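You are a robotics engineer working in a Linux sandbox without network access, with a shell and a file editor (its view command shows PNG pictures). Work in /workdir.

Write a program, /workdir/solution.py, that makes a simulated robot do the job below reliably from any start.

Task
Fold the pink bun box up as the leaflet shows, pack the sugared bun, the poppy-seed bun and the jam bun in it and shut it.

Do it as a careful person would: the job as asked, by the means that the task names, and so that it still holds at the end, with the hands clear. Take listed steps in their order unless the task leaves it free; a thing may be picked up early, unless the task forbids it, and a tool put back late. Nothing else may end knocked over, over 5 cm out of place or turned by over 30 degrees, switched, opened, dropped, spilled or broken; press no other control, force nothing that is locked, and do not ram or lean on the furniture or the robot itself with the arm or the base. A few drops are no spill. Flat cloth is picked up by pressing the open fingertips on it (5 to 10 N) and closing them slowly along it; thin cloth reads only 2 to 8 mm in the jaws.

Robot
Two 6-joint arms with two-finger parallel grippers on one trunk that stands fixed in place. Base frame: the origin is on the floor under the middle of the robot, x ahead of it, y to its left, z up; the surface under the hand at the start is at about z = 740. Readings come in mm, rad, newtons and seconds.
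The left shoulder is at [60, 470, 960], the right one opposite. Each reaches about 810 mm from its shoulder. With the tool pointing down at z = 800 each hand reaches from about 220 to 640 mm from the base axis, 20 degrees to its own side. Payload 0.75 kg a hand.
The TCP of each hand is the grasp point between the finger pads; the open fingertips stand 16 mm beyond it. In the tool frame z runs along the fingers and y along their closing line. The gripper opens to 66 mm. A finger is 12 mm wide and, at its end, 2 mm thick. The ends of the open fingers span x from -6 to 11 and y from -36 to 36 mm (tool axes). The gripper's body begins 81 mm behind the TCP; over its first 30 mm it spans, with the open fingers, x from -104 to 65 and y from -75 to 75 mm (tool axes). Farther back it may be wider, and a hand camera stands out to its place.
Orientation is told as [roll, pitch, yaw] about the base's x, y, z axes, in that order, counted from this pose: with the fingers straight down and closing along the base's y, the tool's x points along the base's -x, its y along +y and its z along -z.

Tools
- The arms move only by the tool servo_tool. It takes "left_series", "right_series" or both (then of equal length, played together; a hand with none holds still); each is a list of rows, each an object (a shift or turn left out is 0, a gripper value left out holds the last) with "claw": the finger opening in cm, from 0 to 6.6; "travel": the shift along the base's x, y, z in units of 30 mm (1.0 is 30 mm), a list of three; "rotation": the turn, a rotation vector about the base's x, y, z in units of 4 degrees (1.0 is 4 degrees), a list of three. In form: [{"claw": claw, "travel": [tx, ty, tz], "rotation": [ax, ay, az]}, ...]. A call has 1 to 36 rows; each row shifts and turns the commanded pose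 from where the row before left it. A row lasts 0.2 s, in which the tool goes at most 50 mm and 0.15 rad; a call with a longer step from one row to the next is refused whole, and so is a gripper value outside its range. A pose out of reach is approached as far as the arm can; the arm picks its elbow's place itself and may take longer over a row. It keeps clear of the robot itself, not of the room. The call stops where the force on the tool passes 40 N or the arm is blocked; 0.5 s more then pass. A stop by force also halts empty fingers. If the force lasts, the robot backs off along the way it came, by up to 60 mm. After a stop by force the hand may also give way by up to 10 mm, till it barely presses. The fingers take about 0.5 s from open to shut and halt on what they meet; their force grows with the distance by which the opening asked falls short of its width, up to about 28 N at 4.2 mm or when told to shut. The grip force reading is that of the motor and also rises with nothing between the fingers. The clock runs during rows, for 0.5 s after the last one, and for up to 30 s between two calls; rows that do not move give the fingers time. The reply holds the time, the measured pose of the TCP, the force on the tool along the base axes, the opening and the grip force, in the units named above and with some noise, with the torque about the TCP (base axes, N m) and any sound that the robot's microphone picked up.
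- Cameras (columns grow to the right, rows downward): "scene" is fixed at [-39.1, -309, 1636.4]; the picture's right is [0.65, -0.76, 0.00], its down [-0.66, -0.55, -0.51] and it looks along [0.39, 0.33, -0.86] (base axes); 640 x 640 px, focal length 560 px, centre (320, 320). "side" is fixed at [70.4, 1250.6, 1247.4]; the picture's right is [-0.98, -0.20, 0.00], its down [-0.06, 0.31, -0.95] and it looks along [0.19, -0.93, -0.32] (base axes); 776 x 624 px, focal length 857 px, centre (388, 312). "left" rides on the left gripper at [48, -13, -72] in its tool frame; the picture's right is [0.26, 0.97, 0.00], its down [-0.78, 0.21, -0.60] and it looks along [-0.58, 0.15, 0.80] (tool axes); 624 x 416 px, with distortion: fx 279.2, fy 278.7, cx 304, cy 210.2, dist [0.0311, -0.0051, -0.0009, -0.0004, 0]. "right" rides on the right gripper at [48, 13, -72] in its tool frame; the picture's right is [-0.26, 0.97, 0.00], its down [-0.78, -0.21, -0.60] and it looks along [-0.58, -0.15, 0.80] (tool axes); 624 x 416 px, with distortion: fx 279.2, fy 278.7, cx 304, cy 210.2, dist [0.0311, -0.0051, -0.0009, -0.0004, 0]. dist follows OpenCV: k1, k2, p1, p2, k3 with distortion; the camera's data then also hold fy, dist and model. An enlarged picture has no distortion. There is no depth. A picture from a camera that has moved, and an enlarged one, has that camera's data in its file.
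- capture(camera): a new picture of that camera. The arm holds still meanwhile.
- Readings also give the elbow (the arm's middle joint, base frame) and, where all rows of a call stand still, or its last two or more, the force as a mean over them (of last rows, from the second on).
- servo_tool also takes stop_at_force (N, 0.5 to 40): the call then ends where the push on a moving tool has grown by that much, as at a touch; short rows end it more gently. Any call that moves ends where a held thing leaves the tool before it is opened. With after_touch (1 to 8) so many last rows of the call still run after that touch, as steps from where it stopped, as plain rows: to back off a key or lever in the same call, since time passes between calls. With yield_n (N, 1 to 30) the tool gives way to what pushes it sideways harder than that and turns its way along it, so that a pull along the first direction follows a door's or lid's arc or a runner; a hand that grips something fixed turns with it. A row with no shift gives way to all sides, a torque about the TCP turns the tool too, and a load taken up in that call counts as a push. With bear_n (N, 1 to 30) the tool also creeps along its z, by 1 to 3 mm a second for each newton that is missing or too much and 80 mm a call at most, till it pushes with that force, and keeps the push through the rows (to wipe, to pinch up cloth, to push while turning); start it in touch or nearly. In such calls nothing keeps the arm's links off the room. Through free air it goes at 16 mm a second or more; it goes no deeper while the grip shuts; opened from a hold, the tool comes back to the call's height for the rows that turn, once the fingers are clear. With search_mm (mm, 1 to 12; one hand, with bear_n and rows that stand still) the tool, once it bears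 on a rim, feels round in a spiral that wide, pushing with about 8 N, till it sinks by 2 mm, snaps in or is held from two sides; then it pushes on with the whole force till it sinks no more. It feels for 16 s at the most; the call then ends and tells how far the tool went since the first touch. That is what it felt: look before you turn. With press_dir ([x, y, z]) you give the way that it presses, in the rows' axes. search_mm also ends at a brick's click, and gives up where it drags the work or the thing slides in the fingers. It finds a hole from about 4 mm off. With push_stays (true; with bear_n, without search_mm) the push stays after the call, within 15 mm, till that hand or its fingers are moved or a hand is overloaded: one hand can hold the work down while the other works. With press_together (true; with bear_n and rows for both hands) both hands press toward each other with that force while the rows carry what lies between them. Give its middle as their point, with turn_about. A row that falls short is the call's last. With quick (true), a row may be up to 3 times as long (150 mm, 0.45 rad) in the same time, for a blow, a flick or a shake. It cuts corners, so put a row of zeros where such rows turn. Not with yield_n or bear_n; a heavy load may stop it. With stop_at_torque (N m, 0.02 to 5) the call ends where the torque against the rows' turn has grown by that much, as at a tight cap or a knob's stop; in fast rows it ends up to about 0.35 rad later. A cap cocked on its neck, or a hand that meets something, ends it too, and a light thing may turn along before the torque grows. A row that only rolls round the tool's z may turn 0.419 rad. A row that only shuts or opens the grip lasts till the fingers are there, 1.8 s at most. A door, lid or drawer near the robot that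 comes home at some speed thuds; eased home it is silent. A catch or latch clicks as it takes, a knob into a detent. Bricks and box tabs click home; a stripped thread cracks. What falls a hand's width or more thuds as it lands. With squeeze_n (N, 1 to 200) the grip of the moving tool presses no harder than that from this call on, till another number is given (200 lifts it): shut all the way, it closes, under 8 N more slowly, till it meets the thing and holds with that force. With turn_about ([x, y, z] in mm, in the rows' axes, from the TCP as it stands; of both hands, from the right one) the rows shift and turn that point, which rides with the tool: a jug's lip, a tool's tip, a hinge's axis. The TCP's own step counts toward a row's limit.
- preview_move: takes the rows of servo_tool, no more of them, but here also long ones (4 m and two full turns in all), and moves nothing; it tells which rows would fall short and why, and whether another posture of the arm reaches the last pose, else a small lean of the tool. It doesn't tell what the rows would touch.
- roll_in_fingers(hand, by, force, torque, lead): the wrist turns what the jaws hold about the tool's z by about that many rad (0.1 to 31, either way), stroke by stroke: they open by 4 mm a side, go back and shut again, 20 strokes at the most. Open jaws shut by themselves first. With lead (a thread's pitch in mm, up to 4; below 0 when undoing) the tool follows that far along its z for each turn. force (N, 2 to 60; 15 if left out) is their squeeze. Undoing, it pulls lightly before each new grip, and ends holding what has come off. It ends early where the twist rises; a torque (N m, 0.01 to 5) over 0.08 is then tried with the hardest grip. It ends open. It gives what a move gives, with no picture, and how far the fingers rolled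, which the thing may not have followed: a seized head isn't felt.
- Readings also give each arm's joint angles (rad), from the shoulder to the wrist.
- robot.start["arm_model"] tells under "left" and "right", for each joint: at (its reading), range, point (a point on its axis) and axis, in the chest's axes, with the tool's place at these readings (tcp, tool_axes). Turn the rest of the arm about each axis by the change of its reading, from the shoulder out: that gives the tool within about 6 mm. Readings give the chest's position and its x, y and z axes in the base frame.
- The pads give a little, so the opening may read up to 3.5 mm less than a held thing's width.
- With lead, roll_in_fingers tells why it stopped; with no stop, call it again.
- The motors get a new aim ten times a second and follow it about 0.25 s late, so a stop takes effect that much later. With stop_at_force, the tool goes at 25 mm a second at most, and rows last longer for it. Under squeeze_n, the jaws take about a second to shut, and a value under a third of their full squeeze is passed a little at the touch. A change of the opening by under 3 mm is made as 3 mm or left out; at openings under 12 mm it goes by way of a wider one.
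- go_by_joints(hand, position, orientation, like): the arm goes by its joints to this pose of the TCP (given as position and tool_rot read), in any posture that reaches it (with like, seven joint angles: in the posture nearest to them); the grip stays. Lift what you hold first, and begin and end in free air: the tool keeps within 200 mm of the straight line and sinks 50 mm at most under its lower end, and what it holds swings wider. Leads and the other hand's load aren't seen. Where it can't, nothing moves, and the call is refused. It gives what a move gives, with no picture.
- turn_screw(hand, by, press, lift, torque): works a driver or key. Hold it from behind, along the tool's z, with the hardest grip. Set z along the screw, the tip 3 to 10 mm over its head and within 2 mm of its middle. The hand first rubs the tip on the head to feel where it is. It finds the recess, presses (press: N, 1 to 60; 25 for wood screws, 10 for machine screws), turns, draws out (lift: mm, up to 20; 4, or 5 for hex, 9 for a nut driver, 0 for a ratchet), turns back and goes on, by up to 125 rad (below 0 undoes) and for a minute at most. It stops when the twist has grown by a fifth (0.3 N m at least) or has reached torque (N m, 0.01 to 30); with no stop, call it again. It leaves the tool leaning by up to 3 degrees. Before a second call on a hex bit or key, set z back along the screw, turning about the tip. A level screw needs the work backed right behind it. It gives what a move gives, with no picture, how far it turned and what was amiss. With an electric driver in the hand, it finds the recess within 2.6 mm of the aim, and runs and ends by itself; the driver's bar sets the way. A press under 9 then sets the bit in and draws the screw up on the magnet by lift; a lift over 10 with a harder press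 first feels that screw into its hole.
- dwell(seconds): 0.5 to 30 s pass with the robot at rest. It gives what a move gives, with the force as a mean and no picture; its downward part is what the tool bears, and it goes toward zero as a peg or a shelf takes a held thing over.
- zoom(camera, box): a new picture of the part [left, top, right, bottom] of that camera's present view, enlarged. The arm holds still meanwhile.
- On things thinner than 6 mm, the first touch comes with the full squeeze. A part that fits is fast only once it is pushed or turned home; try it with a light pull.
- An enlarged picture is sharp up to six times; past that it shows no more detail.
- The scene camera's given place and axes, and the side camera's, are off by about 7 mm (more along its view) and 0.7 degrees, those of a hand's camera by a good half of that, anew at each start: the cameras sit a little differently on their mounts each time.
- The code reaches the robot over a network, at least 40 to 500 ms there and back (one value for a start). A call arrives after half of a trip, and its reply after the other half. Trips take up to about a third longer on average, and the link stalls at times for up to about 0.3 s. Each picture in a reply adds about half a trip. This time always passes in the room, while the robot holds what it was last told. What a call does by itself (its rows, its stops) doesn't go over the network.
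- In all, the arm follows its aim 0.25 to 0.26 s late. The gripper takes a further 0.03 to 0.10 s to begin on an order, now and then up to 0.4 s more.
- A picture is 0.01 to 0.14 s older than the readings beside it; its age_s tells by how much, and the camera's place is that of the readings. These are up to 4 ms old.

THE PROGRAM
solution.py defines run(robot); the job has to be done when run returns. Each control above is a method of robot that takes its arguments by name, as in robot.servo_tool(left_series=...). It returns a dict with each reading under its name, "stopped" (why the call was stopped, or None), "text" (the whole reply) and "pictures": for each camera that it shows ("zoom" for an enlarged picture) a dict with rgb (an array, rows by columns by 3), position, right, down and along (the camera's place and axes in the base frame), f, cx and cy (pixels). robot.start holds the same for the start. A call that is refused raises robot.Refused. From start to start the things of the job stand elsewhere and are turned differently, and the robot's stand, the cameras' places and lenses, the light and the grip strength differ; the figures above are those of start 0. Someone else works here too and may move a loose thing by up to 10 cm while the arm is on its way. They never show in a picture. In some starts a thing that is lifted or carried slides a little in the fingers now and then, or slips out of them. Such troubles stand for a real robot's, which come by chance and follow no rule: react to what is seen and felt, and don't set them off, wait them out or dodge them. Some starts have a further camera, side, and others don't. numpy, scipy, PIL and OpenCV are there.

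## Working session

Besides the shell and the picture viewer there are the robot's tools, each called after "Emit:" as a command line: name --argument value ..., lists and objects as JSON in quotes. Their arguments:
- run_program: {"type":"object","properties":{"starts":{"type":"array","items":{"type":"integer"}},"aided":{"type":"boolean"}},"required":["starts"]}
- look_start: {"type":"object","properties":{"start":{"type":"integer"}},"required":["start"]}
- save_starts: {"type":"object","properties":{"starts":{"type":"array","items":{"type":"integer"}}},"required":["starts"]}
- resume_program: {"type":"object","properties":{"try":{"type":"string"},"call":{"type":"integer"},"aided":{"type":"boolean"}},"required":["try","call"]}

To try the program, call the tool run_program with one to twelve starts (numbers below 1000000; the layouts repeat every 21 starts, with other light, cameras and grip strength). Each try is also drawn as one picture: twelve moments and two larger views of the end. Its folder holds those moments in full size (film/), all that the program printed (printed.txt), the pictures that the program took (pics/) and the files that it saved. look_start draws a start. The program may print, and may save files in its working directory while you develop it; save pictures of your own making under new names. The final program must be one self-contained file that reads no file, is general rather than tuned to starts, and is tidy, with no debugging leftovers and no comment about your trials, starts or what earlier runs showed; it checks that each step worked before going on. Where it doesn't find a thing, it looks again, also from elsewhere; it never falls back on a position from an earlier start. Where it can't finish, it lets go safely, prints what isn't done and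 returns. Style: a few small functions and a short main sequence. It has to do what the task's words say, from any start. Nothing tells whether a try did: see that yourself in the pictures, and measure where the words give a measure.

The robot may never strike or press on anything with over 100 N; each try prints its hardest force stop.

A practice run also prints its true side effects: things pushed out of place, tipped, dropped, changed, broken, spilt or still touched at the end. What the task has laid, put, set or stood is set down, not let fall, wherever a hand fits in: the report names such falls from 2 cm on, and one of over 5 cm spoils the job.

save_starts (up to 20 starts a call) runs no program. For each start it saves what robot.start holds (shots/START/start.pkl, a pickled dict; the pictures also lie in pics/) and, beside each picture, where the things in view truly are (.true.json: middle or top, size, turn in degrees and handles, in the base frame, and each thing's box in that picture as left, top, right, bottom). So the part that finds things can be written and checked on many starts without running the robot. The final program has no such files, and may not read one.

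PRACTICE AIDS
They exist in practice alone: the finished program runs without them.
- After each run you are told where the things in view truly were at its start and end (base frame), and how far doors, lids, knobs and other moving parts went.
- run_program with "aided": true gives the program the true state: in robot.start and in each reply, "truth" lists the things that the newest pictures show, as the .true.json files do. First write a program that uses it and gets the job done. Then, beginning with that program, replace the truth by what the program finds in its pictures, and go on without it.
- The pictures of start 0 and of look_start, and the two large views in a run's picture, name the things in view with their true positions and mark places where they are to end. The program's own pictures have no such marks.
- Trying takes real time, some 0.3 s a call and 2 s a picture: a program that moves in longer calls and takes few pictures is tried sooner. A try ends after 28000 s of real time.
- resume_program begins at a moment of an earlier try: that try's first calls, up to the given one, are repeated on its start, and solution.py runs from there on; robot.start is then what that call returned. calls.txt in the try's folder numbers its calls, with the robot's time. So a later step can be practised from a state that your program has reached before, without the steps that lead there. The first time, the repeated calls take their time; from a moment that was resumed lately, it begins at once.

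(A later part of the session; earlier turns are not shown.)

Emit:
run_program --starts '[10,19,8,11,17,3]' --aided true

```text
start 10: the program ran to its end; ended at 1285 s after 751 calls; force stops 0; side effects: none; picture: runs/091_start10/film.png
truly, at the start (base frame, mm): pink bun box middle [320.0, 189.0, 741.0], turned -112.0 degrees; sugared bun middle [425.0, -267.0, 762.0], turned -126.0 degrees; pink bun box inside top [324.0, 188.0, 742.0], turned -112.0 degrees; poppy-seed bun middle [357.0, -216.0, 762.0], turned -57.0 degrees; jam bun middle [289.0, -165.0, 762.0], turned 14.0 degrees; bun platter middle [357.0, -216.0, 745.0], turned 54.0 degrees; pink bun box right inner wall middle [244.0, 1.0, 741.0], turned to 0.0 degrees (shut 90.0, open 0.0); pink bun box right outer wall middle [269.0, 62.0, 741.0], turned to -0.0 degrees (shut 90.0, open 0.0); pink bun box right front ear middle [196.0, 102.0, 741.0], turned to -0.0 degrees (shut 90.0, open 0.0); pink bun box right wall top middle [256.0, 31.0, 741.0], turned to 0.0 degrees (shut 90.0, open 0.0); pink bun box right back ear middle [349.0, 40.0, 741.0], turned to 0.0 degrees (shut 90.0, open 0.0); pink bun box front wall middle [242.0, 221.0, 741.0], turned to 0.0 degrees (shut 90.0, open 0.0); pink bun box right lid wing middle [432.0, 14.0, 741.0], turned to 0.0 degrees (shut 90.0, open 0.0); pink bun box back wall middle [399.0, 157.0, 741.0], turned to -0.0 degrees (shut 90.0, open 0.0); pink bun box lid middle [476.0, 126.0, 741.0], turned to -0.0 degrees (shut 90.0, open 0.0); pink bun box left front ear middle [291.0, 338.0, 741.0], turned to -0.0 degrees (shut 90.0, open 0.0)
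truly, at the end (base frame, mm): pink bun box middle [342.0, 46.0, 741.0], turned -90.0 degrees; sugared bun middle [425.0, -267.0, 762.0], turned -126.0 degrees; pink bun box inside top [346.0, 46.0, 742.0], turned -90.0 degrees; poppy-seed bun middle [357.0, -216.0, 762.0], turned -57.0 degrees; jam bun middle [289.0, -165.0, 762.0], turned 14.0 degrees; kefir jar lid middle [370.0, -482.0, 747.0], turned 90.0 degrees; pink bun box left lid wing middle [398.0, 167.0, 856.0], turned to 0.3 degrees (shut 90.0, open 0.0); kefir jar lid middle [370.0, -560.0, 747.0], turned 90.0 degrees; pink bun box left wall top middle [343.0, 150.0, 803.0], turned to 86.3 degrees (shut 90.0, open 0.0); kefir jar lid middle [452.0, -482.0, 747.0], turned 90.0 degrees; bun platter middle [357.0, -216.0, 745.0], turned 54.0 degrees; checked towel middle [319.0, 622.0, 760.0], its own corners [[289.0, 691.0, 741.0], [413.0, 641.0, 741.0], [435.0, 547.0, 741.0], [216.0, 602.0, 742.0]], 22% lying open; pink bun box left front ear middle [313.0, 150.0, 770.0], turned to 89.5 degrees (shut 90.0, open 0.0); pink bun box left outer wall middle [343.0, 152.0, 772.0], turned to 89.6 degrees (shut 90.0, open 0.0); pink bun box left inner wall middle [343.0, 147.0, 773.0], turned to 94.0 degrees (shut 90.0, open 0.0); kefir jar lid middle [452.0, -560.0, 747.0], turned 90.0 degrees
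truly, parts that move: pink bun box right inner wall turns from 90 (shut) to 0 (open) degrees: 0 at the start, -0.1 to 156.1 on the way, 91.5 at the end; pink bun box right outer wall turns from 90 (shut) to 0 (open) degrees: -0 at the start, -0.2 to 90.4 on the way, 89.6 at the end; pink bun box right front ear turns from 90 (shut) to 0 (open) degrees: -0 at the start, -26.2 to 167.5 on the way, 89.5 at the end; pink bun box right wall top turns from 90 (shut) to 0 (open) degrees: 0 at the start, -0.2 to 100.3 on the way, 88.6 at the end; pink bun box right back ear turns from 90 (shut) to 0 (open) degrees: 0 at the start, 0 to 168.3 on the way, 89.5 at the end; pink bun box front wall turns from 90 (shut) to 0 (open) degrees: 0 at the start, 0 to 149.5 on the way, 90.7 at the end; pink bun box right lid wing turns from 90 (shut) to 0 (open) degrees: 0 at the start, 0 to 0.2 on the way, 0.1 at the end; pink bun box back wall turns from 90 (shut) to 0 (open) degrees: -0 at the start, -0.2 to 89.7 on the way, 89.4 at the end

start 19: the program ran to its end; ended at 1121 s after 691 calls; force stops 0; side effects: none; picture: runs/091_start19/film.png
truly, at the start (base frame, mm): pink bun box middle [432.0, 194.0, 741.0], turned -78.0 degrees; sugared bun middle [607.0, -232.0, 762.0], turned 172.0 degrees; pink bun box inside top [436.0, 195.0, 742.0], turned -78.0 degrees; poppy-seed bun middle [619.0, -148.0, 762.0], turned -118.0 degrees; jam bun middle [631.0, -64.0, 762.0], turned -48.0 degrees; kefir jar lid middle [520.0, -638.0, 747.0], turned 90.0 degrees; pink bun box front wall middle [349.0, 176.0, 741.0], turned to 0.0 degrees (shut 90.0, open 0.0); kefir maker middle [550.0, -810.0, 767.0], turned -90.0 degrees; pink bun box right front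 ear middle [377.0, 52.0, 741.0], turned to -0.0 degrees (shut 90.0, open 0.0); kefir jar lid middle [520.0, -560.0, 747.0], turned 90.0 degrees; pink bun box left front ear middle [324.0, 301.0, 741.0], turned to -0.0 degrees (shut 90.0, open 0.0); kefir jar lid middle [602.0, -638.0, 747.0], turned 90.0 degrees; pink bun box right outer wall middle [461.0, 60.0, 741.0], turned to -0.0 degrees (shut 90.0, open 0.0); kefir jar lid middle [520.0, -482.0, 747.0], turned 90.0 degrees; pink bun box right wall top middle [468.0, 27.0, 741.0], turned to 0.0 degrees (shut 90.0, open 0.0); pink bun box left outer wall middle [403.0, 328.0, 741.0], turned to -0.0 degrees (shut 90.0, open 0.0)
truly, at the end (base frame, mm): pink bun box middle [352.0, 54.0, 741.0], turned -89.0 degrees; sugared bun middle [607.0, -232.0, 762.0], turned 172.0 degrees; pink bun box inside top [356.0, 54.0, 742.0], turned -89.0 degrees; poppy-seed bun middle [619.0, -148.0, 762.0], turned -118.0 degrees; jam bun middle [631.0, -64.0, 762.0], turned -48.0 degrees; pink bun box left lid wing middle [405.0, 176.0, 856.0], turned to 0.3 degrees (shut 90.0, open 0.0); pink bun box left wall top middle [350.0, 158.0, 803.0], turned to 89.0 degrees (shut 90.0, open 0.0); pink bun box left front ear middle [320.0, 157.0, 770.0], turned to 89.5 degrees (shut 90.0, open 0.0); pink bun box left outer wall middle [350.0, 160.0, 772.0], turned to 89.6 degrees (shut 90.0, open 0.0); pink bun box left inner wall middle [350.0, 155.0, 773.0], turned to 90.8 degrees (shut 90.0, open 0.0); pink bun box left back ear middle [380.0, 158.0, 771.0], turned to 89.5 degrees (shut 90.0, open 0.0); pink bun box tuck flap middle [410.0, 55.0, 936.0], turned to -0.0 degrees (shut 90.0, open 0.0); kefir jar lid middle [520.0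, -482.0, 747.0], turned 90.0 degrees; pink bun box right lid wing middle [410.0, -66.0, 856.0], turned to 0.2 degrees (shut 90.0, open 0.0); checked towel middle [469.0, 622.0, 760.0], its own corners [[439.0, 691.0, 741.0], [563.0, 641.0, 741.0], [585.0, 547.0, 741.0], [366.0, 602.0, 742.0]], 22% lying open; kefir jar lid middle [520.0, -560.0, 747.0], turned 90.0 degrees
truly, parts that move: pink bun box front wall turns from 90 (shut) to 0 (open) degrees: 0 at the start, 0 to 150.1 on the way, 90.2 at the end; pink bun box right front ear turns from 90 (shut) to 0 (open) degrees: -0 at the start, -27.7 to 169.3 on the way, 89.5 at the end; pink bun box left front ear turns from 90 (shut) to 0 (open) degrees: -0 at the start, -27.7 to 171.5 on the way, 89.5 at the end; pink bun box right outer wall turns from 90 (shut) to 0 (open) degrees: -0 at the start, -0.1 to 90.5 on the way, 89.6 at the end; pink bun box right wall top turns from 90 (shut) to 0 (open) degrees: 0 at the start, -0.2 to 93.9 on the way, 93.2 at the end; pink bun box left outer wall turns from 90 (shut) to 0 (open) degrees: -0 at the start, -0.7 to 90.6 on the way, 89.6 at the end; pink bun box left wall top turns from 90 (shut) to 0 (open) degrees: 0 at the start, -0.1 to 89.5 on the way, 89 at the end; pink bun box left inner wall turns from 90 (shut) to 0 (open) degrees: 0 at the start, 0 to 155.7 on the way, 90.8 at the end

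start 8: the program ran to its end; ended at 1373 s after 729 calls; force stops 0; side effects: none; picture: runs/091_start8/film.png
truly, at the start (base frame, mm): pink bun box middle [264.0, 301.0, 741.0], turned -71.0 degrees; sugared bun middle [503.0, -137.0, 762.0], turned -79.0 degrees; pink bun box inside top [268.0, 302.0, 742.0], turned -71.0 degrees; poppy-seed bun middle [419.0, -153.0, 762.0], turned -9.0 degrees; jam bun middle [336.0, -170.0, 762.0], turned 61.0 degrees; bun platter middle [419.0, -153.0, 745.0], turned 101.0 degrees; pink bun box right inner wall middle [332.0, 109.0, 741.0], turned to 0.0 degrees (shut 90.0, open 0.0); pink bun box right wall top middle [321.0, 140.0, 741.0], turned to 0.0 degrees (shut 90.0, open 0.0); pink bun box right back ear middle [385.0, 208.0, 741.0], turned to 0.0 degrees (shut 90.0, open 0.0); pink bun box right outer wall middle [310.0, 171.0, 741.0], turned to -0.0 degrees (shut 90.0, open 0.0); pink bun box back wall middle [344.0, 329.0, 741.0], turned to -0.0 degrees (shut 90.0, open 0.0); pink bun box right front ear middle [228.0, 154.0, 741.0], turned to -0.0 degrees (shut 90.0, open 0.0); pink bun box right lid wing middle [464.0, 243.0, 741.0], turned to 0.0 degrees (shut 90.0, open 0.0); pink bun box lid middle [423.0, 356.0, 741.0], turned to -0.0 degrees (shut 90.0, open 0.0); pink bun box front wall middle [185.0, 273.0, 741.0], turned to 0.0 degrees (shut 90.0, open 0.0); pink bun box tuck flap middle [499.0, 383.0, 741.0], turned to -0.0 degrees (shut 90.0, open 0.0)
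truly, at the end (base frame, mm): pink bun box middle [350.0, 76.0, 741.0], turned -96.0 degrees; sugared bun middle [379.0, 132.0, 754.0], turned -91.0 degrees; pink bun box inside top [354.0, 76.0, 742.0], turned -96.0 degrees; poppy-seed bun middle [362.0, 18.0, 754.0], turned -50.0 degrees; jam bun middle [350.0, 76.0, 754.0], turned 45.0 degrees; kefir jar lid middle [370.0, -432.0, 747.0], turned 90.0 degrees; kefir jar lid middle [370.0, -510.0, 747.0], turned 90.0 degrees; pink bun box left wall top middle [360.0, 180.0, 803.0], turned to 87.1 degrees (shut 90.0, open 0.0); kefir jar lid middle [452.0, -432.0, 747.0], turned 90.0 degrees; pink bun box left front ear middle [330.0, 183.0, 771.0], turned to 89.5 degrees (shut 90.0, open 0.0); kefir jar lid middle [452.0, -510.0, 747.0], turned 90.0 degrees; kefir jar lid middle [370.0, -588.0, 747.0], turned 90.0 degrees; pink bun box left outer wall middle [360.0, 182.0, 772.0], turned to 89.6 degrees (shut 90.0, open 0.0); pink bun box left lid wing middle [359.0, 171.0, 778.0], turned to 95.6 degrees (shut 90.0, open 0.0); pink bun box left inner wall middle [360.0, 177.0, 773.0], turned to 92.2 degrees (shut 90.0, open 0.0); pink bun box left back ear middle [389.0, 177.0, 770.0], turned to 89.5 degrees (shut 90.0, open 0.0)
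truly, parts that move: pink bun box right inner wall turns from 90 (shut) to 0 (open) degrees: 0 at the start, -0.4 to 155.8 on the way, 86.4 at the end; pink bun box right wall top turns from 90 (shut) to 0 (open) degrees: 0 at the start, -0.5 to 94.2 on the way, 92.9 at the end; pink bun box right back ear turns from 90 (shut) to 0 (open) degrees: 0 at the start, 0 to 170 on the way, 89.5 at the end; pink bun box right outer wall turns from 90 (shut) to 0 (open) degrees: -0 at the start, -0.2 to 90.5 on the way, 89.6 at the end; pink bun box back wall turns from 90 (shut) to 0 (open) degrees: -0 at the start, -0.1 to 91.2 on the way, 91.2 at the end; pink bun box right front ear turns from 90 (shut) to 0 (open) degrees: -0 at the start, -24.7 to 167.2 on the way, 89.5 at the end; pink bun box right lid wing turns from 90 (shut) to 0 (open) degrees: 0 at the start, 0 to 172 on the way, 103.2 at the end; pink bun box lid turns from 90 (shut) to 0 (open) degrees: -0 at the start, -5.4 to 91 on the way, 91 at the end

start 11: the program ran to its end; ended at 1460 s after 842 calls; force stops 0; side effects: none; picture: runs/091_start11/film.png
truly, at the start (base frame, mm): pink bun box middle [328.0, 246.0, 741.0], turned -99.0 degrees; sugared bun middle [493.0, -21.0, 762.0], turned 63.0 degrees; pink bun box inside top [332.0, 246.0, 742.0], turned -99.0 degrees; poppy-seed bun middle [569.0, -60.0, 762.0], turned 133.0 degrees; jam bun middle [645.0, -99.0, 762.0], turned -157.0 degrees; kefir jar lid middle [420.0, -588.0, 747.0], turned 90.0 degrees; kefir maker middle [450.0, -760.0, 767.0], turned -90.0 degrees; kefir jar lid middle [502.0, -588.0, 747.0], turned 90.0 degrees; kefir jar lid middle [420.0, -510.0, 747.0], turned 90.0 degrees; kefir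 jar lid middle [502.0, -510.0, 747.0], turned 90.0 degrees; pink bun box left outer wall middle [348.0, 382.0, 741.0], turned to -0.0 degrees (shut 90.0, open 0.0); pink bun box left back ear middle [429.0, 359.0, 741.0], turned to 0.0 degrees (shut 90.0, open 0.0); pink bun box back wall middle [412.0, 234.0, 741.0], turned to -0.0 degrees (shut 90.0, open 0.0); kefir jar lid middle [420.0, -432.0, 747.0], turned 90.0 degrees; pink bun box left wall top middle [353.0, 415.0, 741.0], turned to 0.0 degrees (shut 90.0, open 0.0); pink bun box left front ear middle [265.0, 384.0, 741.0], turned to -0.0 degrees (shut 90.0, open 0.0)
truly, at the end (base frame, mm): pink bun box middle [345.0, 184.0, 741.0], turned -90.0 degrees; sugared bun middle [493.0, -21.0, 762.0], turned 63.0 degrees; pink bun box inside top [349.0, 184.0, 742.0], turned -90.0 degrees; poppy-seed bun middle [569.0, -60.0, 762.0], turned 133.0 degrees; jam bun middle [645.0, -99.0, 762.0], turned -157.0 degrees; pink bun box right lid wing middle [401.0, 63.0, 856.0], turned to 0.3 degrees (shut 90.0, open 0.0); bun platter middle [569.0, -60.0, 745.0], turned -117.0 degrees; pink bun box right back ear middle [376.0, 81.0, 771.0], turned to 89.5 degrees (shut 90.0, open 0.0); pink bun box right wall top middle [345.0, 80.0, 803.0], turned to 94.6 degrees (shut 90.0, open 0.0); pink bun box right outer wall middle [345.0, 78.0, 772.0], turned to 89.6 degrees (shut 90.0, open 0.0); pink bun box right inner wall middle [345.0, 83.0, 772.0], turned to 85.4 degrees (shut 90.0, open 0.0); pink bun box right front ear middle [315.0, 81.0, 770.0], turned to 89.5 degrees (shut 90.0, open 0.0); pink bun box lid middle [401.0, 184.0, 855.0], turned to -0.8 degrees (shut 90.0, open 0.0); pink bun box back wall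 middle [399.0, 184.0, 772.0], turned to 89.4 degrees (shut 90.0, open 0.0); pink bun box left lid wing middle [401.0, 305.0, 856.0], turned to 0.2 degrees (shut 90.0, open 0.0); pink bun box tuck flap middle [403.0, 184.0, 936.0], turned to -0.0 degrees (shut 90.0, open 0.0)
truly, parts that move: pink bun box left outer wall turns from 90 (shut) to 0 (open) degrees: -0 at the start, -0.4 to 90.4 on the way, 89.6 at the end; pink bun box left back ear turns from 90 (shut) to 0 (open) degrees: 0 at the start, 0 to 167.9 on the way, 89.5 at the end; pink bun box back wall turns from 90 (shut) to 0 (open) degrees: -0 at the start, -0.2 to 89.4 on the way, 89.4 at the end; pink bun box left wall top turns from 90 (shut) to 0 (open) degrees: 0 at the start, 0 to 98 on the way, 87.3 at the end; pink bun box left front ear turns from 90 (shut) to 0 (open) degrees: -0 at the start, -27.7 to 171.8 on the way, 89.5 at the end; pink bun box front wall turns from 90 (shut) to 0 (open) degrees: 0 at the start, 0 to 149.6 on the way, 90.2 at the end; pink bun box right front ear turns from 90 (shut) to 0 (open) degrees: -0 at the start, -33.8 to 167.2 on the way, 89.5 at the end; pink bun box right outer wall turns from 90 (shut) to 0 (open) degrees: -0 at the start, -0.1 to 90.5 on the way, 89.6 at the end

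start 17: the program ran to its end; ended at 1431 s after 791 calls; force stops 0; side effects: none; picture: runs/091_start17/film.png
truly, at the start (base frame, mm): pink bun box middle [292.0, 184.0, 741.0], turned -72.0 degrees; sugared bun middle [419.0, -98.0, 762.0], turned 16.0 degrees; pink bun box inside top [296.0, 185.0, 742.0], turned -72.0 degrees; poppy-seed bun middle [442.0, -180.0, 762.0], turned 86.0 degrees; jam bun middle [465.0, -262.0, 762.0], turned 156.0 degrees; pink bun box right outer wall middle [335.0, 54.0, 741.0], turned to -0.0 degrees (shut 90.0, open 0.0); pink bun box back wall middle [372.0, 210.0, 741.0], turned to -0.0 degrees (shut 90.0, open 0.0); pink bun box right back ear middle [410.0, 89.0, 741.0], turned to 0.0 degrees (shut 90.0, open 0.0); pink bun box right wall top middle [345.0, 22.0, 741.0], turned to 0.0 degrees (shut 90.0, open 0.0); pink bun box front wall middle [212.0, 157.0, 741.0], turned to 0.0 degrees (shut 90.0, open 0.0); pink bun box right front ear middle [253.0, 37.0, 741.0], turned to -0.0 degrees (shut 90.0, open 0.0); pink bun box right inner wall middle [356.0, -9.0, 741.0], turned to 0.0 degrees (shut 90.0, open 0.0); pink bun box lid middle [451.0, 237.0, 741.0], turned to -0.0 degrees (shut 90.0, open 0.0); pink bun box right lid wing middle [490.0, 122.0, 741.0], turned to 0.0 degrees (shut 90.0, open 0.0); pink bun box left outer wall middle [249.0, 314.0, 741.0], turned to -0.0 degrees (shut 90.0, open 0.0); pink bun box left back ear middle [331.0, 330.0, 741.0], turned to 0.0 degrees (shut 90.0, open 0.0)
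truly, at the end (base frame, mm): pink bun box middle [343.0, 71.0, 741.0], turned -93.0 degrees; sugared bun middle [364.0, 129.0, 754.0], turned 37.0 degrees; pink bun box inside top [347.0, 71.0, 742.0], turned -93.0 degrees; poppy-seed bun middle [359.0, 12.0, 754.0], turned 77.0 degrees; jam bun middle [344.0, 71.0, 754.0], turned 150.0 degrees; kefir jar lid middle [370.0, -482.0, 747.0], turned 90.0 degrees; pink bun box left wall top middle [349.0, 175.0, 803.0], turned to 91.4 degrees (shut 90.0, open 0.0); kefir jar lid middle [370.0, -560.0, 747.0], turned 90.0 degrees; kefir jar lid middle [452.0, -482.0, 747.0], turned 90.0 degrees; pink bun box left front ear middle [319.0, 177.0, 771.0], turned to 89.5 degrees (shut 90.0, open 0.0); pink bun box left outer wall middle [349.0, 177.0, 772.0], turned to 89.6 degrees (shut 90.0, open 0.0); pink bun box left lid wing middle [348.0, 166.0, 778.0], turned to 96.2 degrees (shut 90.0, open 0.0); pink bun box left inner wall middle [349.0, 172.0, 772.0], turned to 87.9 degrees (shut 90.0, open 0.0); checked towel middle [319.0, 622.0, 760.0], its own corners [[289.0, 691.0, 741.0], [413.0, 641.0, 741.0], [435.0, 547.0, 741.0], [216.0, 602.0, 742.0]], 22% lying open; pink bun box left back ear middle [378.0, 173.0, 770.0], turned to 89.5 degrees (shut 90.0, open 0.0); kefir jar lid middle [452.0, -560.0, 747.0], turned 90.0 degrees
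truly, parts that move: pink bun box right outer wall turns from 90 (shut) to 0 (open) degrees: -0 at the start, -0.2 to 90.5 on the way, 89.6 at the end; pink bun box back wall turns from 90 (shut) to 0 (open) degrees: -0 at the start, -0.2 to 91.2 on the way, 91.1 at the end; pink bun box right back ear turns from 90 (shut) to 0 (open) degrees: 0 at the start, 0 to 169.2 on the way, 89.5 at the end; pink bun box right wall top turns from 90 (shut) to 0 (open) degrees: 0 at the start, -2.1 to 92.5 on the way, 90.7 at the end; pink bun box front wall turns from 90 (shut) to 0 (open) degrees: 0 at the start, 0 to 149.1 on the way, 89.3 at the end; pink bun box right front ear turns from 90 (shut) to 0 (open) degrees: -0 at the start, -27.4 to 168.3 on the way, 89.5 at the end; pink bun box right inner wall turns from 90 (shut) to 0 (open) degrees: 0 at the start, -0.3 to 155.8 on the way, 88.6 at the end; pink bun box lid turns from 90 (shut) to 0 (open) degrees: -0 at the start, -5.2 to 91.2 on the way, 91.2 at the end

start 3: the program ran to its end; ended at 1614 s after 922 calls; force stops 2, the hardest at 40 N; side effects: none; picture: runs/091_start3/film.png
truly, at the start (base frame, mm): pink bun box middle [382.0, 265.0, 741.0], turned -87.0 degrees; sugared bun middle [379.0, -98.0, 762.0], turned 72.0 degrees; pink bun box inside top [386.0, 265.0, 742.0], turned -87.0 degrees; poppy-seed bun middle [460.0, -124.0, 762.0], turned 142.0 degrees; jam bun middle [541.0, -149.0, 762.0], turned -148.0 degrees; pink bun box front wall middle [298.0, 261.0, 741.0], turned to 0.0 degrees (shut 90.0, open 0.0); pink bun box back wall middle [466.0, 269.0, 741.0], turned to -0.0 degrees (shut 90.0, open 0.0); pink bun box left outer wall middle [375.0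, 402.0, 741.0], turned to -0.0 degrees (shut 90.0, open 0.0); pink bun box left front ear middle [293.0, 388.0, 741.0], turned to -0.0 degrees (shut 90.0, open 0.0); pink bun box right outer wall middle [388.0, 128.0, 741.0], turned to -0.0 degrees (shut 90.0, open 0.0); pink bun box right front ear middle [305.0, 134.0, 741.0], turned to -0.0 degrees (shut 90.0, open 0.0); pink bun box left back ear middle [459.0, 396.0, 741.0], turned to 0.0 degrees (shut 90.0, open 0.0); pink bun box left wall top middle [374.0, 435.0, 741.0], turned to 0.0 degrees (shut 90.0, open 0.0); pink bun box right back ear middle [471.0, 142.0, 741.0], turned to 0.0 degrees (shut 90.0, open 0.0); pink bun box right wall top middle [390.0, 95.0, 741.0], turned to 0.0 degrees (shut 90.0, open 0.0); pink bun box lid middle [550.0, 273.0, 741.0], turned to -0.0 degrees (shut 90.0, open 0.0)
truly, at the end (base frame, mm): pink bun box middle [351.0, 175.0, 741.0], turned -90.0 degrees; sugared bun middle [378.0, -122.0, 762.0], turned 79.0 degrees; pink bun box inside top [355.0, 175.0, 742.0], turned -90.0 degrees; poppy-seed bun middle [461.0, -139.0, 762.0], turned 149.0 degrees; jam bun middle [544.0, -155.0, 762.0], turned -141.0 degrees; bun platter middle [461.0, -140.0, 745.0], turned -101.0 degrees; pink bun box right lid wing middle [407.0, 54.0, 856.0], turned to 0.1 degrees (shut 90.0, open 0.0); pink bun box right wall top middle [352.0, 71.0, 803.0], turned to 88.6 degrees (shut 90.0, open 0.0); pink bun box right outer wall middle [352.0, 69.0, 772.0], turned to 89.6 degrees (shut 90.0, open 0.0); pink bun box right inner wall middle [352.0, 73.0, 773.0], turned to 91.3 degrees (shut 90.0, open 0.0); pink bun box right front ear middle [322.0, 71.0, 770.0], turned to 89.5 degrees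 (shut 90.0, open 0.0); pink bun box right back ear middle [382.0, 71.0, 771.0], turned to 89.5 degrees (shut 90.0, open 0.0); pink bun box left lid wing middle [406.0, 296.0, 856.0], turned to 0.1 degrees (shut 90.0, open 0.0); pink bun box left wall top middle [351.0, 278.0, 803.0], turned to 87.9 degrees (shut 90.0, open 0.0); pink bun box tuck flap middle [408.0, 175.0, 936.0], turned to -0.0 degrees (shut 90.0, open 0.0); pink bun box left front ear middle [321.0, 278.0, 770.0], turned to 89.5 degrees (shut 90.0, open 0.0)
truly, parts that move: pink bun box front wall turns from 90 (shut) to 0 (open) degrees: 0 at the start, 0 to 149.2 on the way, 90.3 at the end; pink bun box back wall turns from 90 (shut) to 0 (open) degrees: -0 at the start, -0.2 to 89.3 on the way, 89.3 at the end; pink bun box left outer wall turns from 90 (shut) to 0 (open) degrees: -0 at the start, -0.6 to 90.5 on the way, 89.6 at the end; pink bun box left front ear turns from 90 (shut) to 0 (open) degrees: -0 at the start, -27.6 to 171.1 on the way, 89.5 at the end; pink bun box right outer wall turns from 90 (shut) to 0 (open) degrees: -0 at the start, -0.2 to 90.6 on the way, 89.6 at the end; pink bun box right front ear turns from 90 (shut) to 0 (open) degrees: -0 at the start, -30 to 169.8 on the way, 89.5 at the end; pink bun box left back ear turns from 90 (shut) to 0 (open) degrees: 0 at the start, 0 to 167.3 on the way, 89.5 at the end; pink bun box left wall top turns from 90 (shut) to 0 (open) degrees: 0 at the start, -0.2 to 88.1 on the way, 87.9 at the end
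```

```bash
cd /workdir && sed -n 332,760p final.py
```

```text
    'front': ('base', (-53.5, 0), (-1, 0), [(-53.5, 0), (-53.5, 103.5), (-114.7, 103.5), (-114.7, 10.6), (-111, 9.9),
                                            (-107.3, 7.5), (-104.9, 4), (-104.1, 0)]),
    'back': ('base', (53.5, 0), (1, 0), [(115.4, 0), (115.4, 103.5), (53.5, 103.5), (53.5, 0)]),
    'lid': ('back', (115.4, 0), (1, 0), [(220, 0), (220, 98), (115.4, 98), (115.4, 0)]),
    'tuck': ('lid', (220, 0), (1, 0), [(276, 0), (276, 73), (274.4, 80.5), (269.5, 87), (262.5, 91.3), (255, 93),
                                       (220, 93), (220, 0)]),
}
SIDE_PANELS = {
    'wing': ('lid', 98, [(215, 98), (195.5, 150.6), (162.3, 150.6), (149, 142.6), (137.5, 133.5), (128.2, 123.5),
                         (121.8, 113.5), (118.9, 106), (117, 98)]),
    'back ear': ('back', 103.5, [(113.4, 103.5), (112, 126.5), (97.5, 151.8), (61, 151.8), (55.3, 148.5), (55.3, 103.5)]),
    'front ear': ('front', 103.5, [(-55.3, 103.5), (-55.3, 148.5), (-61, 151.8), (-97.5, 151.8), (-112, 126.5),
                                   (-113.4, 103.5)]),
    'outer': ('base', 105.7, [(53.8, 105.7), (53.8, 167.8), (-53.8, 167.8), (-53.8, 105.7)]),
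    'top': ('outer', 167.8, [(51, 167.8), (51, 172.9), (-51, 172.9), (-51, 167.8)]),
    'inner': ('top', 172.9, [(50.8, 172.9), (48, 231), (38, 231), (36.5, 232.8), (20, 232.8), (18, 231), (-18, 231),
                             (-20, 232.8), (-36.5, 232.8), (-38, 231), (-48, 231), (-50.8, 172.9)]),
}
SIDES = {'left': 1, 'right': -1}
CARD = 1.8


def panel_table():
    panels = {name: (parent, vec(*at, 0), vec(*out, 0), np.array(half + [(u, -v) for u, v in half[-2:0:-1]], float))
              for name, (parent, at, out, half) in MIDDLE_PANELS.items()}
    for side, s in SIDES.items():
        for name, (parent, v, outline) in SIDE_PANELS.items():
            parent = parent if parent in MIDDLE_PANELS else f'{side} {parent}'
            panels[f'{side} {name}'] = parent, vec(0, v * s, 0), vec(0, s, 0), (np.array(outline) * [1, s])[::s]
    return panels


PANELS = panel_table()
NAMES = list(PANELS)
CREASES = NAMES[1:]


def outline_samples(spacing=4.0):
    """Points along all panels' outlines: their panel, place and outward direction."""
    samples = []
    for index, (_, _, _, outline) in enumerate(PANELS.values()):
        for a, b in zip(outline, np.roll(outline, -1, 0)):
            count = max(1, int(np.linalg.norm(b - a) / spacing))
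            out = unit(vec(b[1] - a[1], a[0] - b[0], 0))
            samples += [(index, np.r_[a + (b - a) * (k + 0.5) / count, 0], out) for k in range(count)]
    return [np.array(column) for column in zip(*samples)]


def panel_masks():
    masks = np.zeros((len(PANELS), 600, 600), np.uint8)
    for mask, (_, _, _, outline) in zip(masks, PANELS.values()):
        cv2.fillPoly(mask, [np.round((outline + 300) * 8).astype(np.int32)], 1, shift=3)
    return masks.astype(bool)


EDGE_PANEL, EDGE_POINT, EDGE_OUT = outline_samples()
MASKS = panel_masks()
FACE_CELLS = np.argwhere(MASKS[:, ::12, ::12])
FACE_PANEL, FACE_POINT = FACE_CELLS[:, 0], (FACE_CELLS[:, ::-1] * 12.0 - 300) * [1, 1, 0]


class Box:
    """The box at a place (x, y, heading) with its creases folded by the given angles."""

    def __init__(self, place, angles):
        self.place, self.angles = np.array(place, float), dict(angles)
        self.R, self.origin = about(UP, place[2]), vec(place[0], place[1], TABLE)
        self.u, self.v = self.R[:, 0], self.R[:, 1]
        frames = {'base': (self.R, self.origin + UP * CARD / 2)}
        for name in CREASES:
            parent, at, out, _ = PANELS[name]
            turn, (R, p) = rotation(vec(out[1], -out[0], 0) * np.radians(self.angles[name])), frames[parent]
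            frames[name] = R @ turn, p + R @ (at - turn @ at)
        self.turns, self.shifts = (np.array(column) for column in zip(*frames.values()))

    def at(self, u, v, height=0.0):
        return self.origin + self.R @ vec(u, v, height)

    def on(self, panel, u, v, off=0.0):
        index = NAMES.index(panel)
        return self.shifts[index] + self.turns[index] @ vec(u, v, off)

    def folded(self, angles):
        return Box(self.place, {**self.angles, **angles})

    def points(self, panels, flat):
        return np.einsum('nij,nj->ni', self.turns[panels], flat) + self.shifts[panels]

    def surface(self):
        return np.vstack([self.points(EDGE_PANEL, EDGE_POINT), self.points(FACE_PANEL, FACE_POINT)])

    def hits(self, eye, rays):
        """The nearest panel that each ray meets, or -1."""
        eyes, rays = np.einsum('kji,kj->ki', self.turns, eye - self.shifts), rays @ self.turns
        far = -eyes[:, None, 2] / np.where(np.abs(rays[..., 2]) > 1e-9, rays[..., 2], 1e-9)
        cell = np.clip(eyes[:, None, :2] + rays[..., :2] * far[..., None] + 300.5, 0, 599).astype(int)
        far = np.where(MASKS[np.arange(len(PANELS))[:, None], cell[..., 1], cell[..., 0]] & (far > 0), far, np.inf)
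        return np.where(np.isfinite(far.min(0)), far.argmin(0), -1)


# ---------------------------------------------------------------- seeing

class Picture:
    """A picture with its lens, the camera's place as told, and maps of what is pink and what is the robot."""

    def __init__(self, data, camera, arm=None):
        self.camera, self.rgb = camera, data['rgb']
        self.f, self.centre = vec(data['f'], data.get('fy', data['f'])), vec(data['cx'], data['cy'])
        self.dist = np.array(data.get('dist', [0] * 5), float)
        U, _, V = np.linalg.svd(np.array([data['right'], data['down'], data['along']]).T)
        self.told = np.array(data['position'], float), U @ V
        self.q, self.reading = (arm.q, arm.reading) if arm else (None, None)
        self.colour = cv2.GaussianBlur(self.rgb.astype(np.float32), (0, 0), 0.7)
        self.grey = self.colour.mean(2)
        self.pink = (self.colour[..., 0] - self.colour[..., 1]) / (self.grey + 15)
        dark = ((self.grey < 58) & (self.pink < 0.2)).astype(np.uint8)
        self.dark = cv2.dilate(cv2.morphologyEx(dark, cv2.MORPH_OPEN, np.ones((4, 4))), np.ones((3, 3)))
        self.card = np.pad(np.where(self.dark, 0, np.where(self.pink > 0.13, 1, -1)), 1)

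    def project(self, points, view):
        d = (points - view[0]) @ view[1]
        x, y = np.moveaxis(d[..., :2] / np.maximum(d[..., 2:], 10), -1, 0)
        k1, k2, p1, p2, _ = self.dist
        r = np.minimum(x * x + y * y, 3)
        gain = 1 + k1 * r + k2 * r * r
        return self.centre + self.f * np.stack([x * gain + 2 * p1 * x * y + p2 * (r + 2 * x * x),
                                                y * gain + p1 * (r + 2 * y * y) + 2 * p2 * x * y], -1)

    def rays(self, pixels, view):
        K = np.array([[self.f[0], 0, self.centre[0]], [0, self.f[1], self.centre[1]], [0, 0, 1]])
        flat = cv2.undistortPoints(np.asarray(pixels, float).reshape(-1, 1, 2), K, self.dist)[:, 0]
        return unit(np.c_[flat, np.ones(len(flat))] @ view[1].T)

    def shows_card(self, points, view):
        """For each point: 1 where the picture is pink, -1 where it is not, 0 where it does not tell."""
        cell = np.clip(self.project(points, view) + 1.5, 0, vec(*self.card.shape[::-1]) - 1).astype(int)
        return self.card[cell[..., 1], cell[..., 0]]

    def across(self, points, along, outward, view):
        """Where edge points show, and the outward normals of their edges in the picture."""
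        pixels = self.project(points, view)
        normals = unit(self.project(points + along, view) - pixels)[:, ::-1] * [1, -1]
        return pixels, normals * np.sign(((self.project(points + outward, view) - pixels) * normals).sum(1))[:, None]

    def steps(self, image, pixels, normals, span):
        """How much the image falls at each half pixel along the normals, and where the robot is in the way."""
        offsets = np.arange(-span - 3, span + 3.01, 0.5)
        where = np.moveaxis((pixels[:, None] + normals[:, None] * offsets[:, None])[..., ::-1], -1, 0)
        kernel = -np.exp(-(np.arange(-6, 7) / 3) ** 2 / 2) * np.arange(-6, 7)
        fall = cv2.filter2D(map_coordinates(image, where, order=1, mode='nearest'), -1, kernel[None] / kernel[:6].sum())
        hidden = cv2.dilate(map_coordinates(self.dark, where, order=0, cval=1), np.ones((1, 13)))
        return offsets[6:-6], fall[:, 6:-6], hidden[:, 6:-6] > 0


def strongest(offsets, strength):
    """The offset and height of each row's peak, the nearer ones preferred."""
    best = np.clip(np.argmax(strength * (1 - 0.5 * (offsets / offsets[-1]) ** 2), 1), 1, len(offsets) - 2)
    a, b, c = (strength[np.arange(len(best)), best + k] for k in (-1, 0, 1))
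    return offsets[best] + 0.25 * np.clip((a - c) / np.minimum(a - 2 * b + c, -1e-6), -2, 2), b


def finger_edges(width):
    """Points on the edges of the two fingers in the tool's frame, with directions along and out of them."""
    edges = []
    for s in (1, -1):
        inner, outer = vec(-1.07, s * width / 2, 16), vec(8.7, s * (width / 2 + 2.3), 16)
        edges += [(inner + vec(k, 0, 0), vec(1, 0, 0), vec(0, -s, 1)) for k in np.linspace(1.5, 8.3, 5)]
        for start, along, out in ((inner, vec(-0.359, s * 0.098, -1), vec(-1, -s, 0)),
                                  (outer, vec(0.201, s * 0.43, -1), vec(1, s * 0.3, 0))):
            edges += [(start + along * k, along, out) for k in np.linspace(2, 30, 10)]
    return [np.array(column) for column in zip(*edges)]


# One estimate holds the errors of both arms and the scene camera, the present picture's own error, and the box.
ERRORS = {'left': slice(0, 18), 'right': slice(18, 36), 'scene': slice(36, 42)}
SHAKE, PLACE, FOLDS = slice(42, 48), slice(48, 51), slice(51, 67)
ARM_DOUBT = [25] * 6 + [8, 8, 8, 4, 4, 4] + [5, 5, 5, 4, 4, 4]


class Eyes:
    """Keeps the estimate up to date from the edges seen in pictures."""

    def __init__(self, hands):
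        self.hands, self.robot = hands, hands.robot
        self.x = np.zeros(67)
        self.P = np.diag(vec(*ARM_DOUBT, *ARM_DOUBT, 12, 12, 12, 8, 8, 12, *[1] * 6, 10, 10, 3, *[0.3] * 16) ** 2)

    @property
    def box(self):
        return self.box_of(self.x)

    @staticmethod
    def box_of(x):
        return Box(x[PLACE], zip(CREASES, x[FOLDS]))

    def forget(self, part, doubt, value=None):
        self.P[part, :] = self.P[:, part] = 0
        index = np.arange(len(self.x))[part]
        self.P[index, index] = np.square(doubt)
        if value is not None:
            self.x[part] = value

    def expect(self, crease, angle, doubt):
        self.forget(FOLDS.start + CREASES.index(crease), doubt, angle)

    def loosen(self, shift, turn):
        self.P[PLACE, PLACE] += np.diag(vec(shift, shift, turn) ** 2)

    def shoot(self, camera):
        return Picture(self.robot.capture(camera=camera)['pictures'][camera], camera, self.hands.arms.get(camera))

    def view(self, picture, x=None, mount_only=False):
        """The true place and axes of the picture's camera."""
        x = self.x if x is None else x
        error, (p, R) = x[ERRORS[picture.camera]].reshape(-1, 6), picture.told
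        own = error[-1] + (0 if mount_only else x[SHAKE])
        p, R = p + R @ own[3:], R @ rotation(own[:3] / 1000)
        if picture.q is None or mount_only:
            return p, R
        shift, turn = self.hands.arms[picture.camera].correction(picture.q, error)
        return picture.reading[0] + shift + turn @ (p - picture.reading[0]), turn @ R

    def fit(self, match, free, spans):
        """Bring the estimate into line with matched edges. Gives it, its covariance and the remaining misses."""
        x, free = self.x.copy(), np.concatenate([np.arange(len(self.x))[part] for part in free])
        for span in spans:
            misses = match(x, span)
            miss, J = misses(x), []
            for i in free:
                J.append((misses(x + 0.1 * (np.arange(len(x)) == i)) - miss) / 0.1)
            J, noise = np.array(J).T, 0.6 + span / 4
            target, step = J @ (x - self.x)[free] - miss, (x - self.x)[free]
            for _ in range(6):
                weight = 1 / (noise ** 2 + (target - J @ step) ** 2 * 2) / 2
                H = J.T @ (J * weight[:, None])
                gain = self.P[:, free] @ np.linalg.inv(np.eye(len(free)) + H @ self.P[np.ix_(free, free)])
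                x = self.x + gain @ (J.T @ (weight * target))
                step = (x - self.x)[free]
        P = self.P - gain @ H @ self.P[free]
        return x, (P + P.T) / 2, target - J @ step

    def adopt(self, x, P):
        self.x, self.P = x, P
        for name, arm in self.hands.arms.items():
            arm.error = x[ERRORS[name]].reshape(3, 6)

    def find_fingers(self, picture, width):
        """The outline of the fingers tells how the camera sits on the hand."""
        p, R = picture.reading
        points, along, out = (column @ R.T for column in finger_edges(width))

        def match(x, span):
            pixels, normals = picture.across(points + p, along, out, self.view(picture, x, True))
            offsets, fall, _ = picture.steps(np.minimum(picture.grey, 150), pixels, normals, span)
            found, height = strongest(offsets, -fall)
            seen, targets = height > 8, pixels + normals * found[:, None]
            return lambda y: ((picture.project(points + p, self.view(picture, y, True)) - targets) * normals).sum(1)[seen]

        mount = ERRORS[picture.camera].stop
        x, P, miss = self.fit(match, [slice(mount - 6, mount)], (30, 20, 10, 5, 3, 3))
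        if (np.abs(miss) < 1).sum() < 30:
            return False
        self.adopt(x, P)
        return True

    def outline(self, picture, x):
        """The box's edge points that stand against the background, on whichever face lies outermost."""
        box, view = self.box_of(x), self.view(picture, x)
        turns = box.turns[EDGE_PANEL]
        points, out = box.points(EDGE_PANEL, EDGE_POINT), np.einsum('nij,nj->ni', turns, EDGE_OUT)
        pixels, normals = picture.across(points, np.cross(turns[..., 2], out), out, view)
        face = np.sign(((picture.project(points + turns[..., 2], view) - pixels) * normals).sum(1))
        keep = np.flatnonzero(((pixels > 0) & (pixels < picture.grey.shape[::-1])).all(1) & ((points - view[0]) @ view[1][:, 2] > 30))
        if len(keep):
            margin = (1.5 + 1.5 * picture.f[0] / np.linalg.norm(points - view[0], axis=1))[keep, None] * normals[keep]
            inside, beyond = (box.hits(view[0], picture.rays(pixels[keep] + k * margin, view)) for k in (-1, 1))
            keep = keep[(inside == EDGE_PANEL[keep]) & (beyond < 0)]
        flat = EDGE_POINT[keep] + face[keep, None] * UP * CARD / 2
        return EDGE_PANEL[keep], flat, picture.project(box.points(EDGE_PANEL[keep], flat), view), normals[keep]

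    def track(self, picture, spans=(24, 16, 10, 6, 3, 3)):
        """Fit the box's outline. Tells whether enough of it was found where it should be."""
        self.forget(SHAKE, vec(1.5, 1.5, 1.5, 0.4, 0.4, 0.4), 0)
        self.shown = 0

        def match(x, span):
            panels, flat, pixels, normals = self.outline(picture, x)
            if not len(panels):
                return lambda y: np.zeros(1)
            offsets, fall, hidden = picture.steps(picture.pink, pixels, normals, span)
            found, height = strongest(offsets, fall * ~hidden)
            free = ~hidden[:, len(offsets) // 2]
            seen, self.shown = free & (height > 0.08), free.sum()
            panels, flat, targets, normals = panels[seen], flat[seen], (pixels + normals * found[:, None])[seen], normals[seen]
            return lambda y: ((picture.project(self.box_of(y).points(panels, flat), self.view(picture, y)) - targets) * normals).sum(1)

        x, P, miss = self.fit(match, [ERRORS[picture.camera], SHAKE, PLACE, FOLDS], spans)
        self.good = (np.abs(miss) < 1.5).sum()
        if self.good < max(30, 0.6 * self.shown):
            return False
        self.adopt(x, P)
        return True

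    def search(self, pictures, reach, turn):
        """Try the box, folded as it is, at all places within reach of the estimate, and keep the best."""
        box, probes = self.box, []
        for picture in pictures:
            view = self.view(picture)
            points = np.vstack([box.points(EDGE_PANEL, EDGE_POINT + EDGE_OUT * k)[::7] for k in (-14, 14)])
            points = points[points[:, 2] > TABLE - 2]
            expected = np.where(box.hits(view[0], points - view[0]) >= 0, 1, -1)
            probes.append((picture, view, (points - box.origin) @ box.R, expected))
        best = box.place
        for reach, step, turn, notch in ((reach, 16, turn, 8), (16, 4, 8, 2)):
            shifts = np.mgrid[-reach:reach + 1:step, -reach:reach + 1:step, 0:1].reshape(3, -1).T + vec(*best[:2], TABLE)
            scores = {}
            for heading in best[2] + np.arange(-turn, turn + 1, notch):
                score = 0
                for picture, view, points, expected in probes:
                    seen = picture.shows_card(shifts[:, None] + points @ about(UP, heading).T, view)
                    score = score + (seen + 0.5 * np.abs(seen)) @ expected
                scores[(*shifts[score.argmax(), :2], heading)] = score.max()
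            best = vec(*max(scores, key=scores.get))
        self.forget(PLACE, vec(12, 12, 4), best)

    def gauge(self, pictures, crease):
        """Try all angles of a crease against what is pink; the present estimate has the benefit of the doubt."""
        box = self.box
        angles = box.angles[crease] + np.arange(-168, 169, 8)
        angles = angles[(angles > -8) & (angles < 180)]
        boxes = [box.folded({crease: angle}) for angle in angles]
        moving = np.flatnonzero(np.abs(boxes[0].turns - boxes[-1].turns).sum((1, 2))[EDGE_PANEL] > 0.1)
        moving = moving[::len(moving) // 20]
        points = np.vstack([each.points(EDGE_PANEL[moving], (EDGE_POINT - EDGE_OUT * 6)[moving]) for each in boxes])
        score = -np.abs(angles - box.angles[crease]) / 4
        for picture in pictures:
            view = self.view(picture)
            seen = picture.shows_card(points, view)
            score += [seen[each.hits(view[0], points - view[0]) >= 0].sum() for each in boxes]
        if abs(angles[score.argmax()] - box.angles[crease]) > 10:
            self.expect(crease, angles[score.argmax()], 8)


BUN_RADIUS, BUN_HEIGHT, PLATTER = 25.5, 24, 10
BUN_CELL = 1.5
BUN_GRID = np.moveaxis(np.mgrid[180:760:BUN_CELL, -560:240:BUN_CELL, 0:1][..., 0], 0, -1)


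def ring_mean(image, seen, inner, outer):
    """The mean of what is seen on a ring round each cell, and how much of that ring is seen."""
    far = np.hypot(*np.mgrid[-26:27, -26:27]) * BUN_CELL
    ring = np.clip(np.minimum(far - inner, outer - far) / BUN_CELL + 0.5, 0, 1)
    total, part = (cv2.filter2D(each, -1, ring / ring.sum(), borderType=cv2.BORDER_CONSTANT) for each in (image * seen, seen))
    return total / np.maximum(part, 0.05), part


def spot_buns(picture, view, floor):
    """For each kind of bun, how well one fits on each cell: all have a tan rim, and they differ by their tops."""
    def plan(height, *images):
        points = BUN_GRID + UP * (floor + height)
        pixels = picture.project(points, view).astype(np.float32)
        seen = cv2.remap(picture.dark, pixels, None, cv2.INTER_NEAREST, borderValue=1) == 0
        seen &= (points - view[0]) @ view[1][:, 2] > 30
        return [cv2.remap(np.float32(image), pixels, None, cv2.INTER_LINEAR) for image in images] + [np.float32(seen)]

    yellow = (picture.colour[..., 1] - picture.colour[..., 2]) / (picture.grey + 15)
    tan = np.clip((yellow - np.median(yellow[(picture.grey > 90) & (picture.pink < 0.1)]) - 0.05) / 0.12, 0, 1)
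    crust, seen = plan(BUN_HEIGHT / 2, tan)
    rim = ring_mean(crust, seen, BUN_RADIUS - 3.5, BUN_RADIUS)[0]
    crust = plan(5, tan)[0] * plan(BUN_HEIGHT - 5, tan)[0]
    close = ring_mean(crust, seen, BUN_RADIUS + 0.5, BUN_RADIUS + 5.5)[0]
    beyond, part = ring_mean(crust, seen, BUN_RADIUS + 6, BUN_RADIUS + 11)
    rim = np.maximum(rim - close - beyond * 2.5, 0) * np.clip(part * 3 - 1.3, 0, 1)
    crust, red, seen = plan(BUN_HEIGHT - 1, tan, (picture.pink > 0.5) & (tan < 0.5))
    brown, jam = ring_mean(crust, seen, 12, 17)[0], np.minimum(ring_mean(red, seen, -2, 15)[0] / 0.2, 1)
    return {'sugared': rim * np.clip(2 - 5 * brown, 0, 2) * (1 - jam), 'poppy-seed': rim * brown * (1 - jam), 'jam': rim * jam}


def best_cell(fit):
    return BUN_GRID[np.unravel_index(fit.argmax(), fit.shape)] + UP * (TABLE + PLATTER + BUN_HEIGHT / 2)


# ---------------------------------------------------------------- moving about the box

OTHER = {'left': 'right', 'right': 'left'}
LOOKOUTS = {'left': [(290, 220, 1000)], 'right': [(290, -220, 1000), (430, -220, 1000), (330, -350, 1000), (270, -60, 1020)]}


class Rig:
    """The hands and the eyes, with the moves that all steps share."""

    def __init__(self, robot):
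        self.robot, self.hands = robot, Hands(robot)
        self.arms, self.move, self.eyes = self.hands.arms, self.hands.move, Eyes(self.hands)
        self.flat_place = self.packing_place = self.trouble = None
        self.locked = set()

    @property
    def box(self):
        return self.eyes.box

    def drawn_in(self, name, pose):
        """The pose, brought toward the shoulder as far as the arm needs it."""
        arm = self.arms[name]
        inward = unit((arm.shoulder - pose.tip) * [1, 1, 0])
        return next((pose.moved(inward * far) for far in range(0, 200, 10) if arm.reaches([pose.moved(inward * far)])), pose)

    def above(self, name, pose):
        """The pose raised clear of the box's highest edge."""
        return self.drawn_in(name, pose.moved(UP * max(0, self.box.surface()[:, 2].max() + 30 - pose.tip[2])))

    def travel(self, name, pose, back=70, then=()):
        """Go to a pose from above and along the fingers, in a posture that suits the poses to follow."""
        way = [self.above(name, pose.drawn_back(back)), pose.drawn_back(back), pose]
        posture = self.arms[name].posture([*way, *then], 0)
        if posture is None:
            raise Trouble(f'the {name} hand cannot reach its work')
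        self.move({name: self.above(name, self.arms[name].goal)}, step=40)
        self.hands.place(name, way[0], posture)
        self.hands.settle({name: way}, step=30)

    def approach(self, name, pose, back=70, then=()):
        self.travel(name, pose, back, then)
        self.locate(name)

    def station(self, name, tip):
        """Take a free hand to a place high over the table, fingers down and open."""
        if np.linalg.norm(self.arms[name].goal.tip - tip) > 1:
            self.move({name: self.above(name, self.arms[name].goal).moved(claw=66)}, step=40)
```

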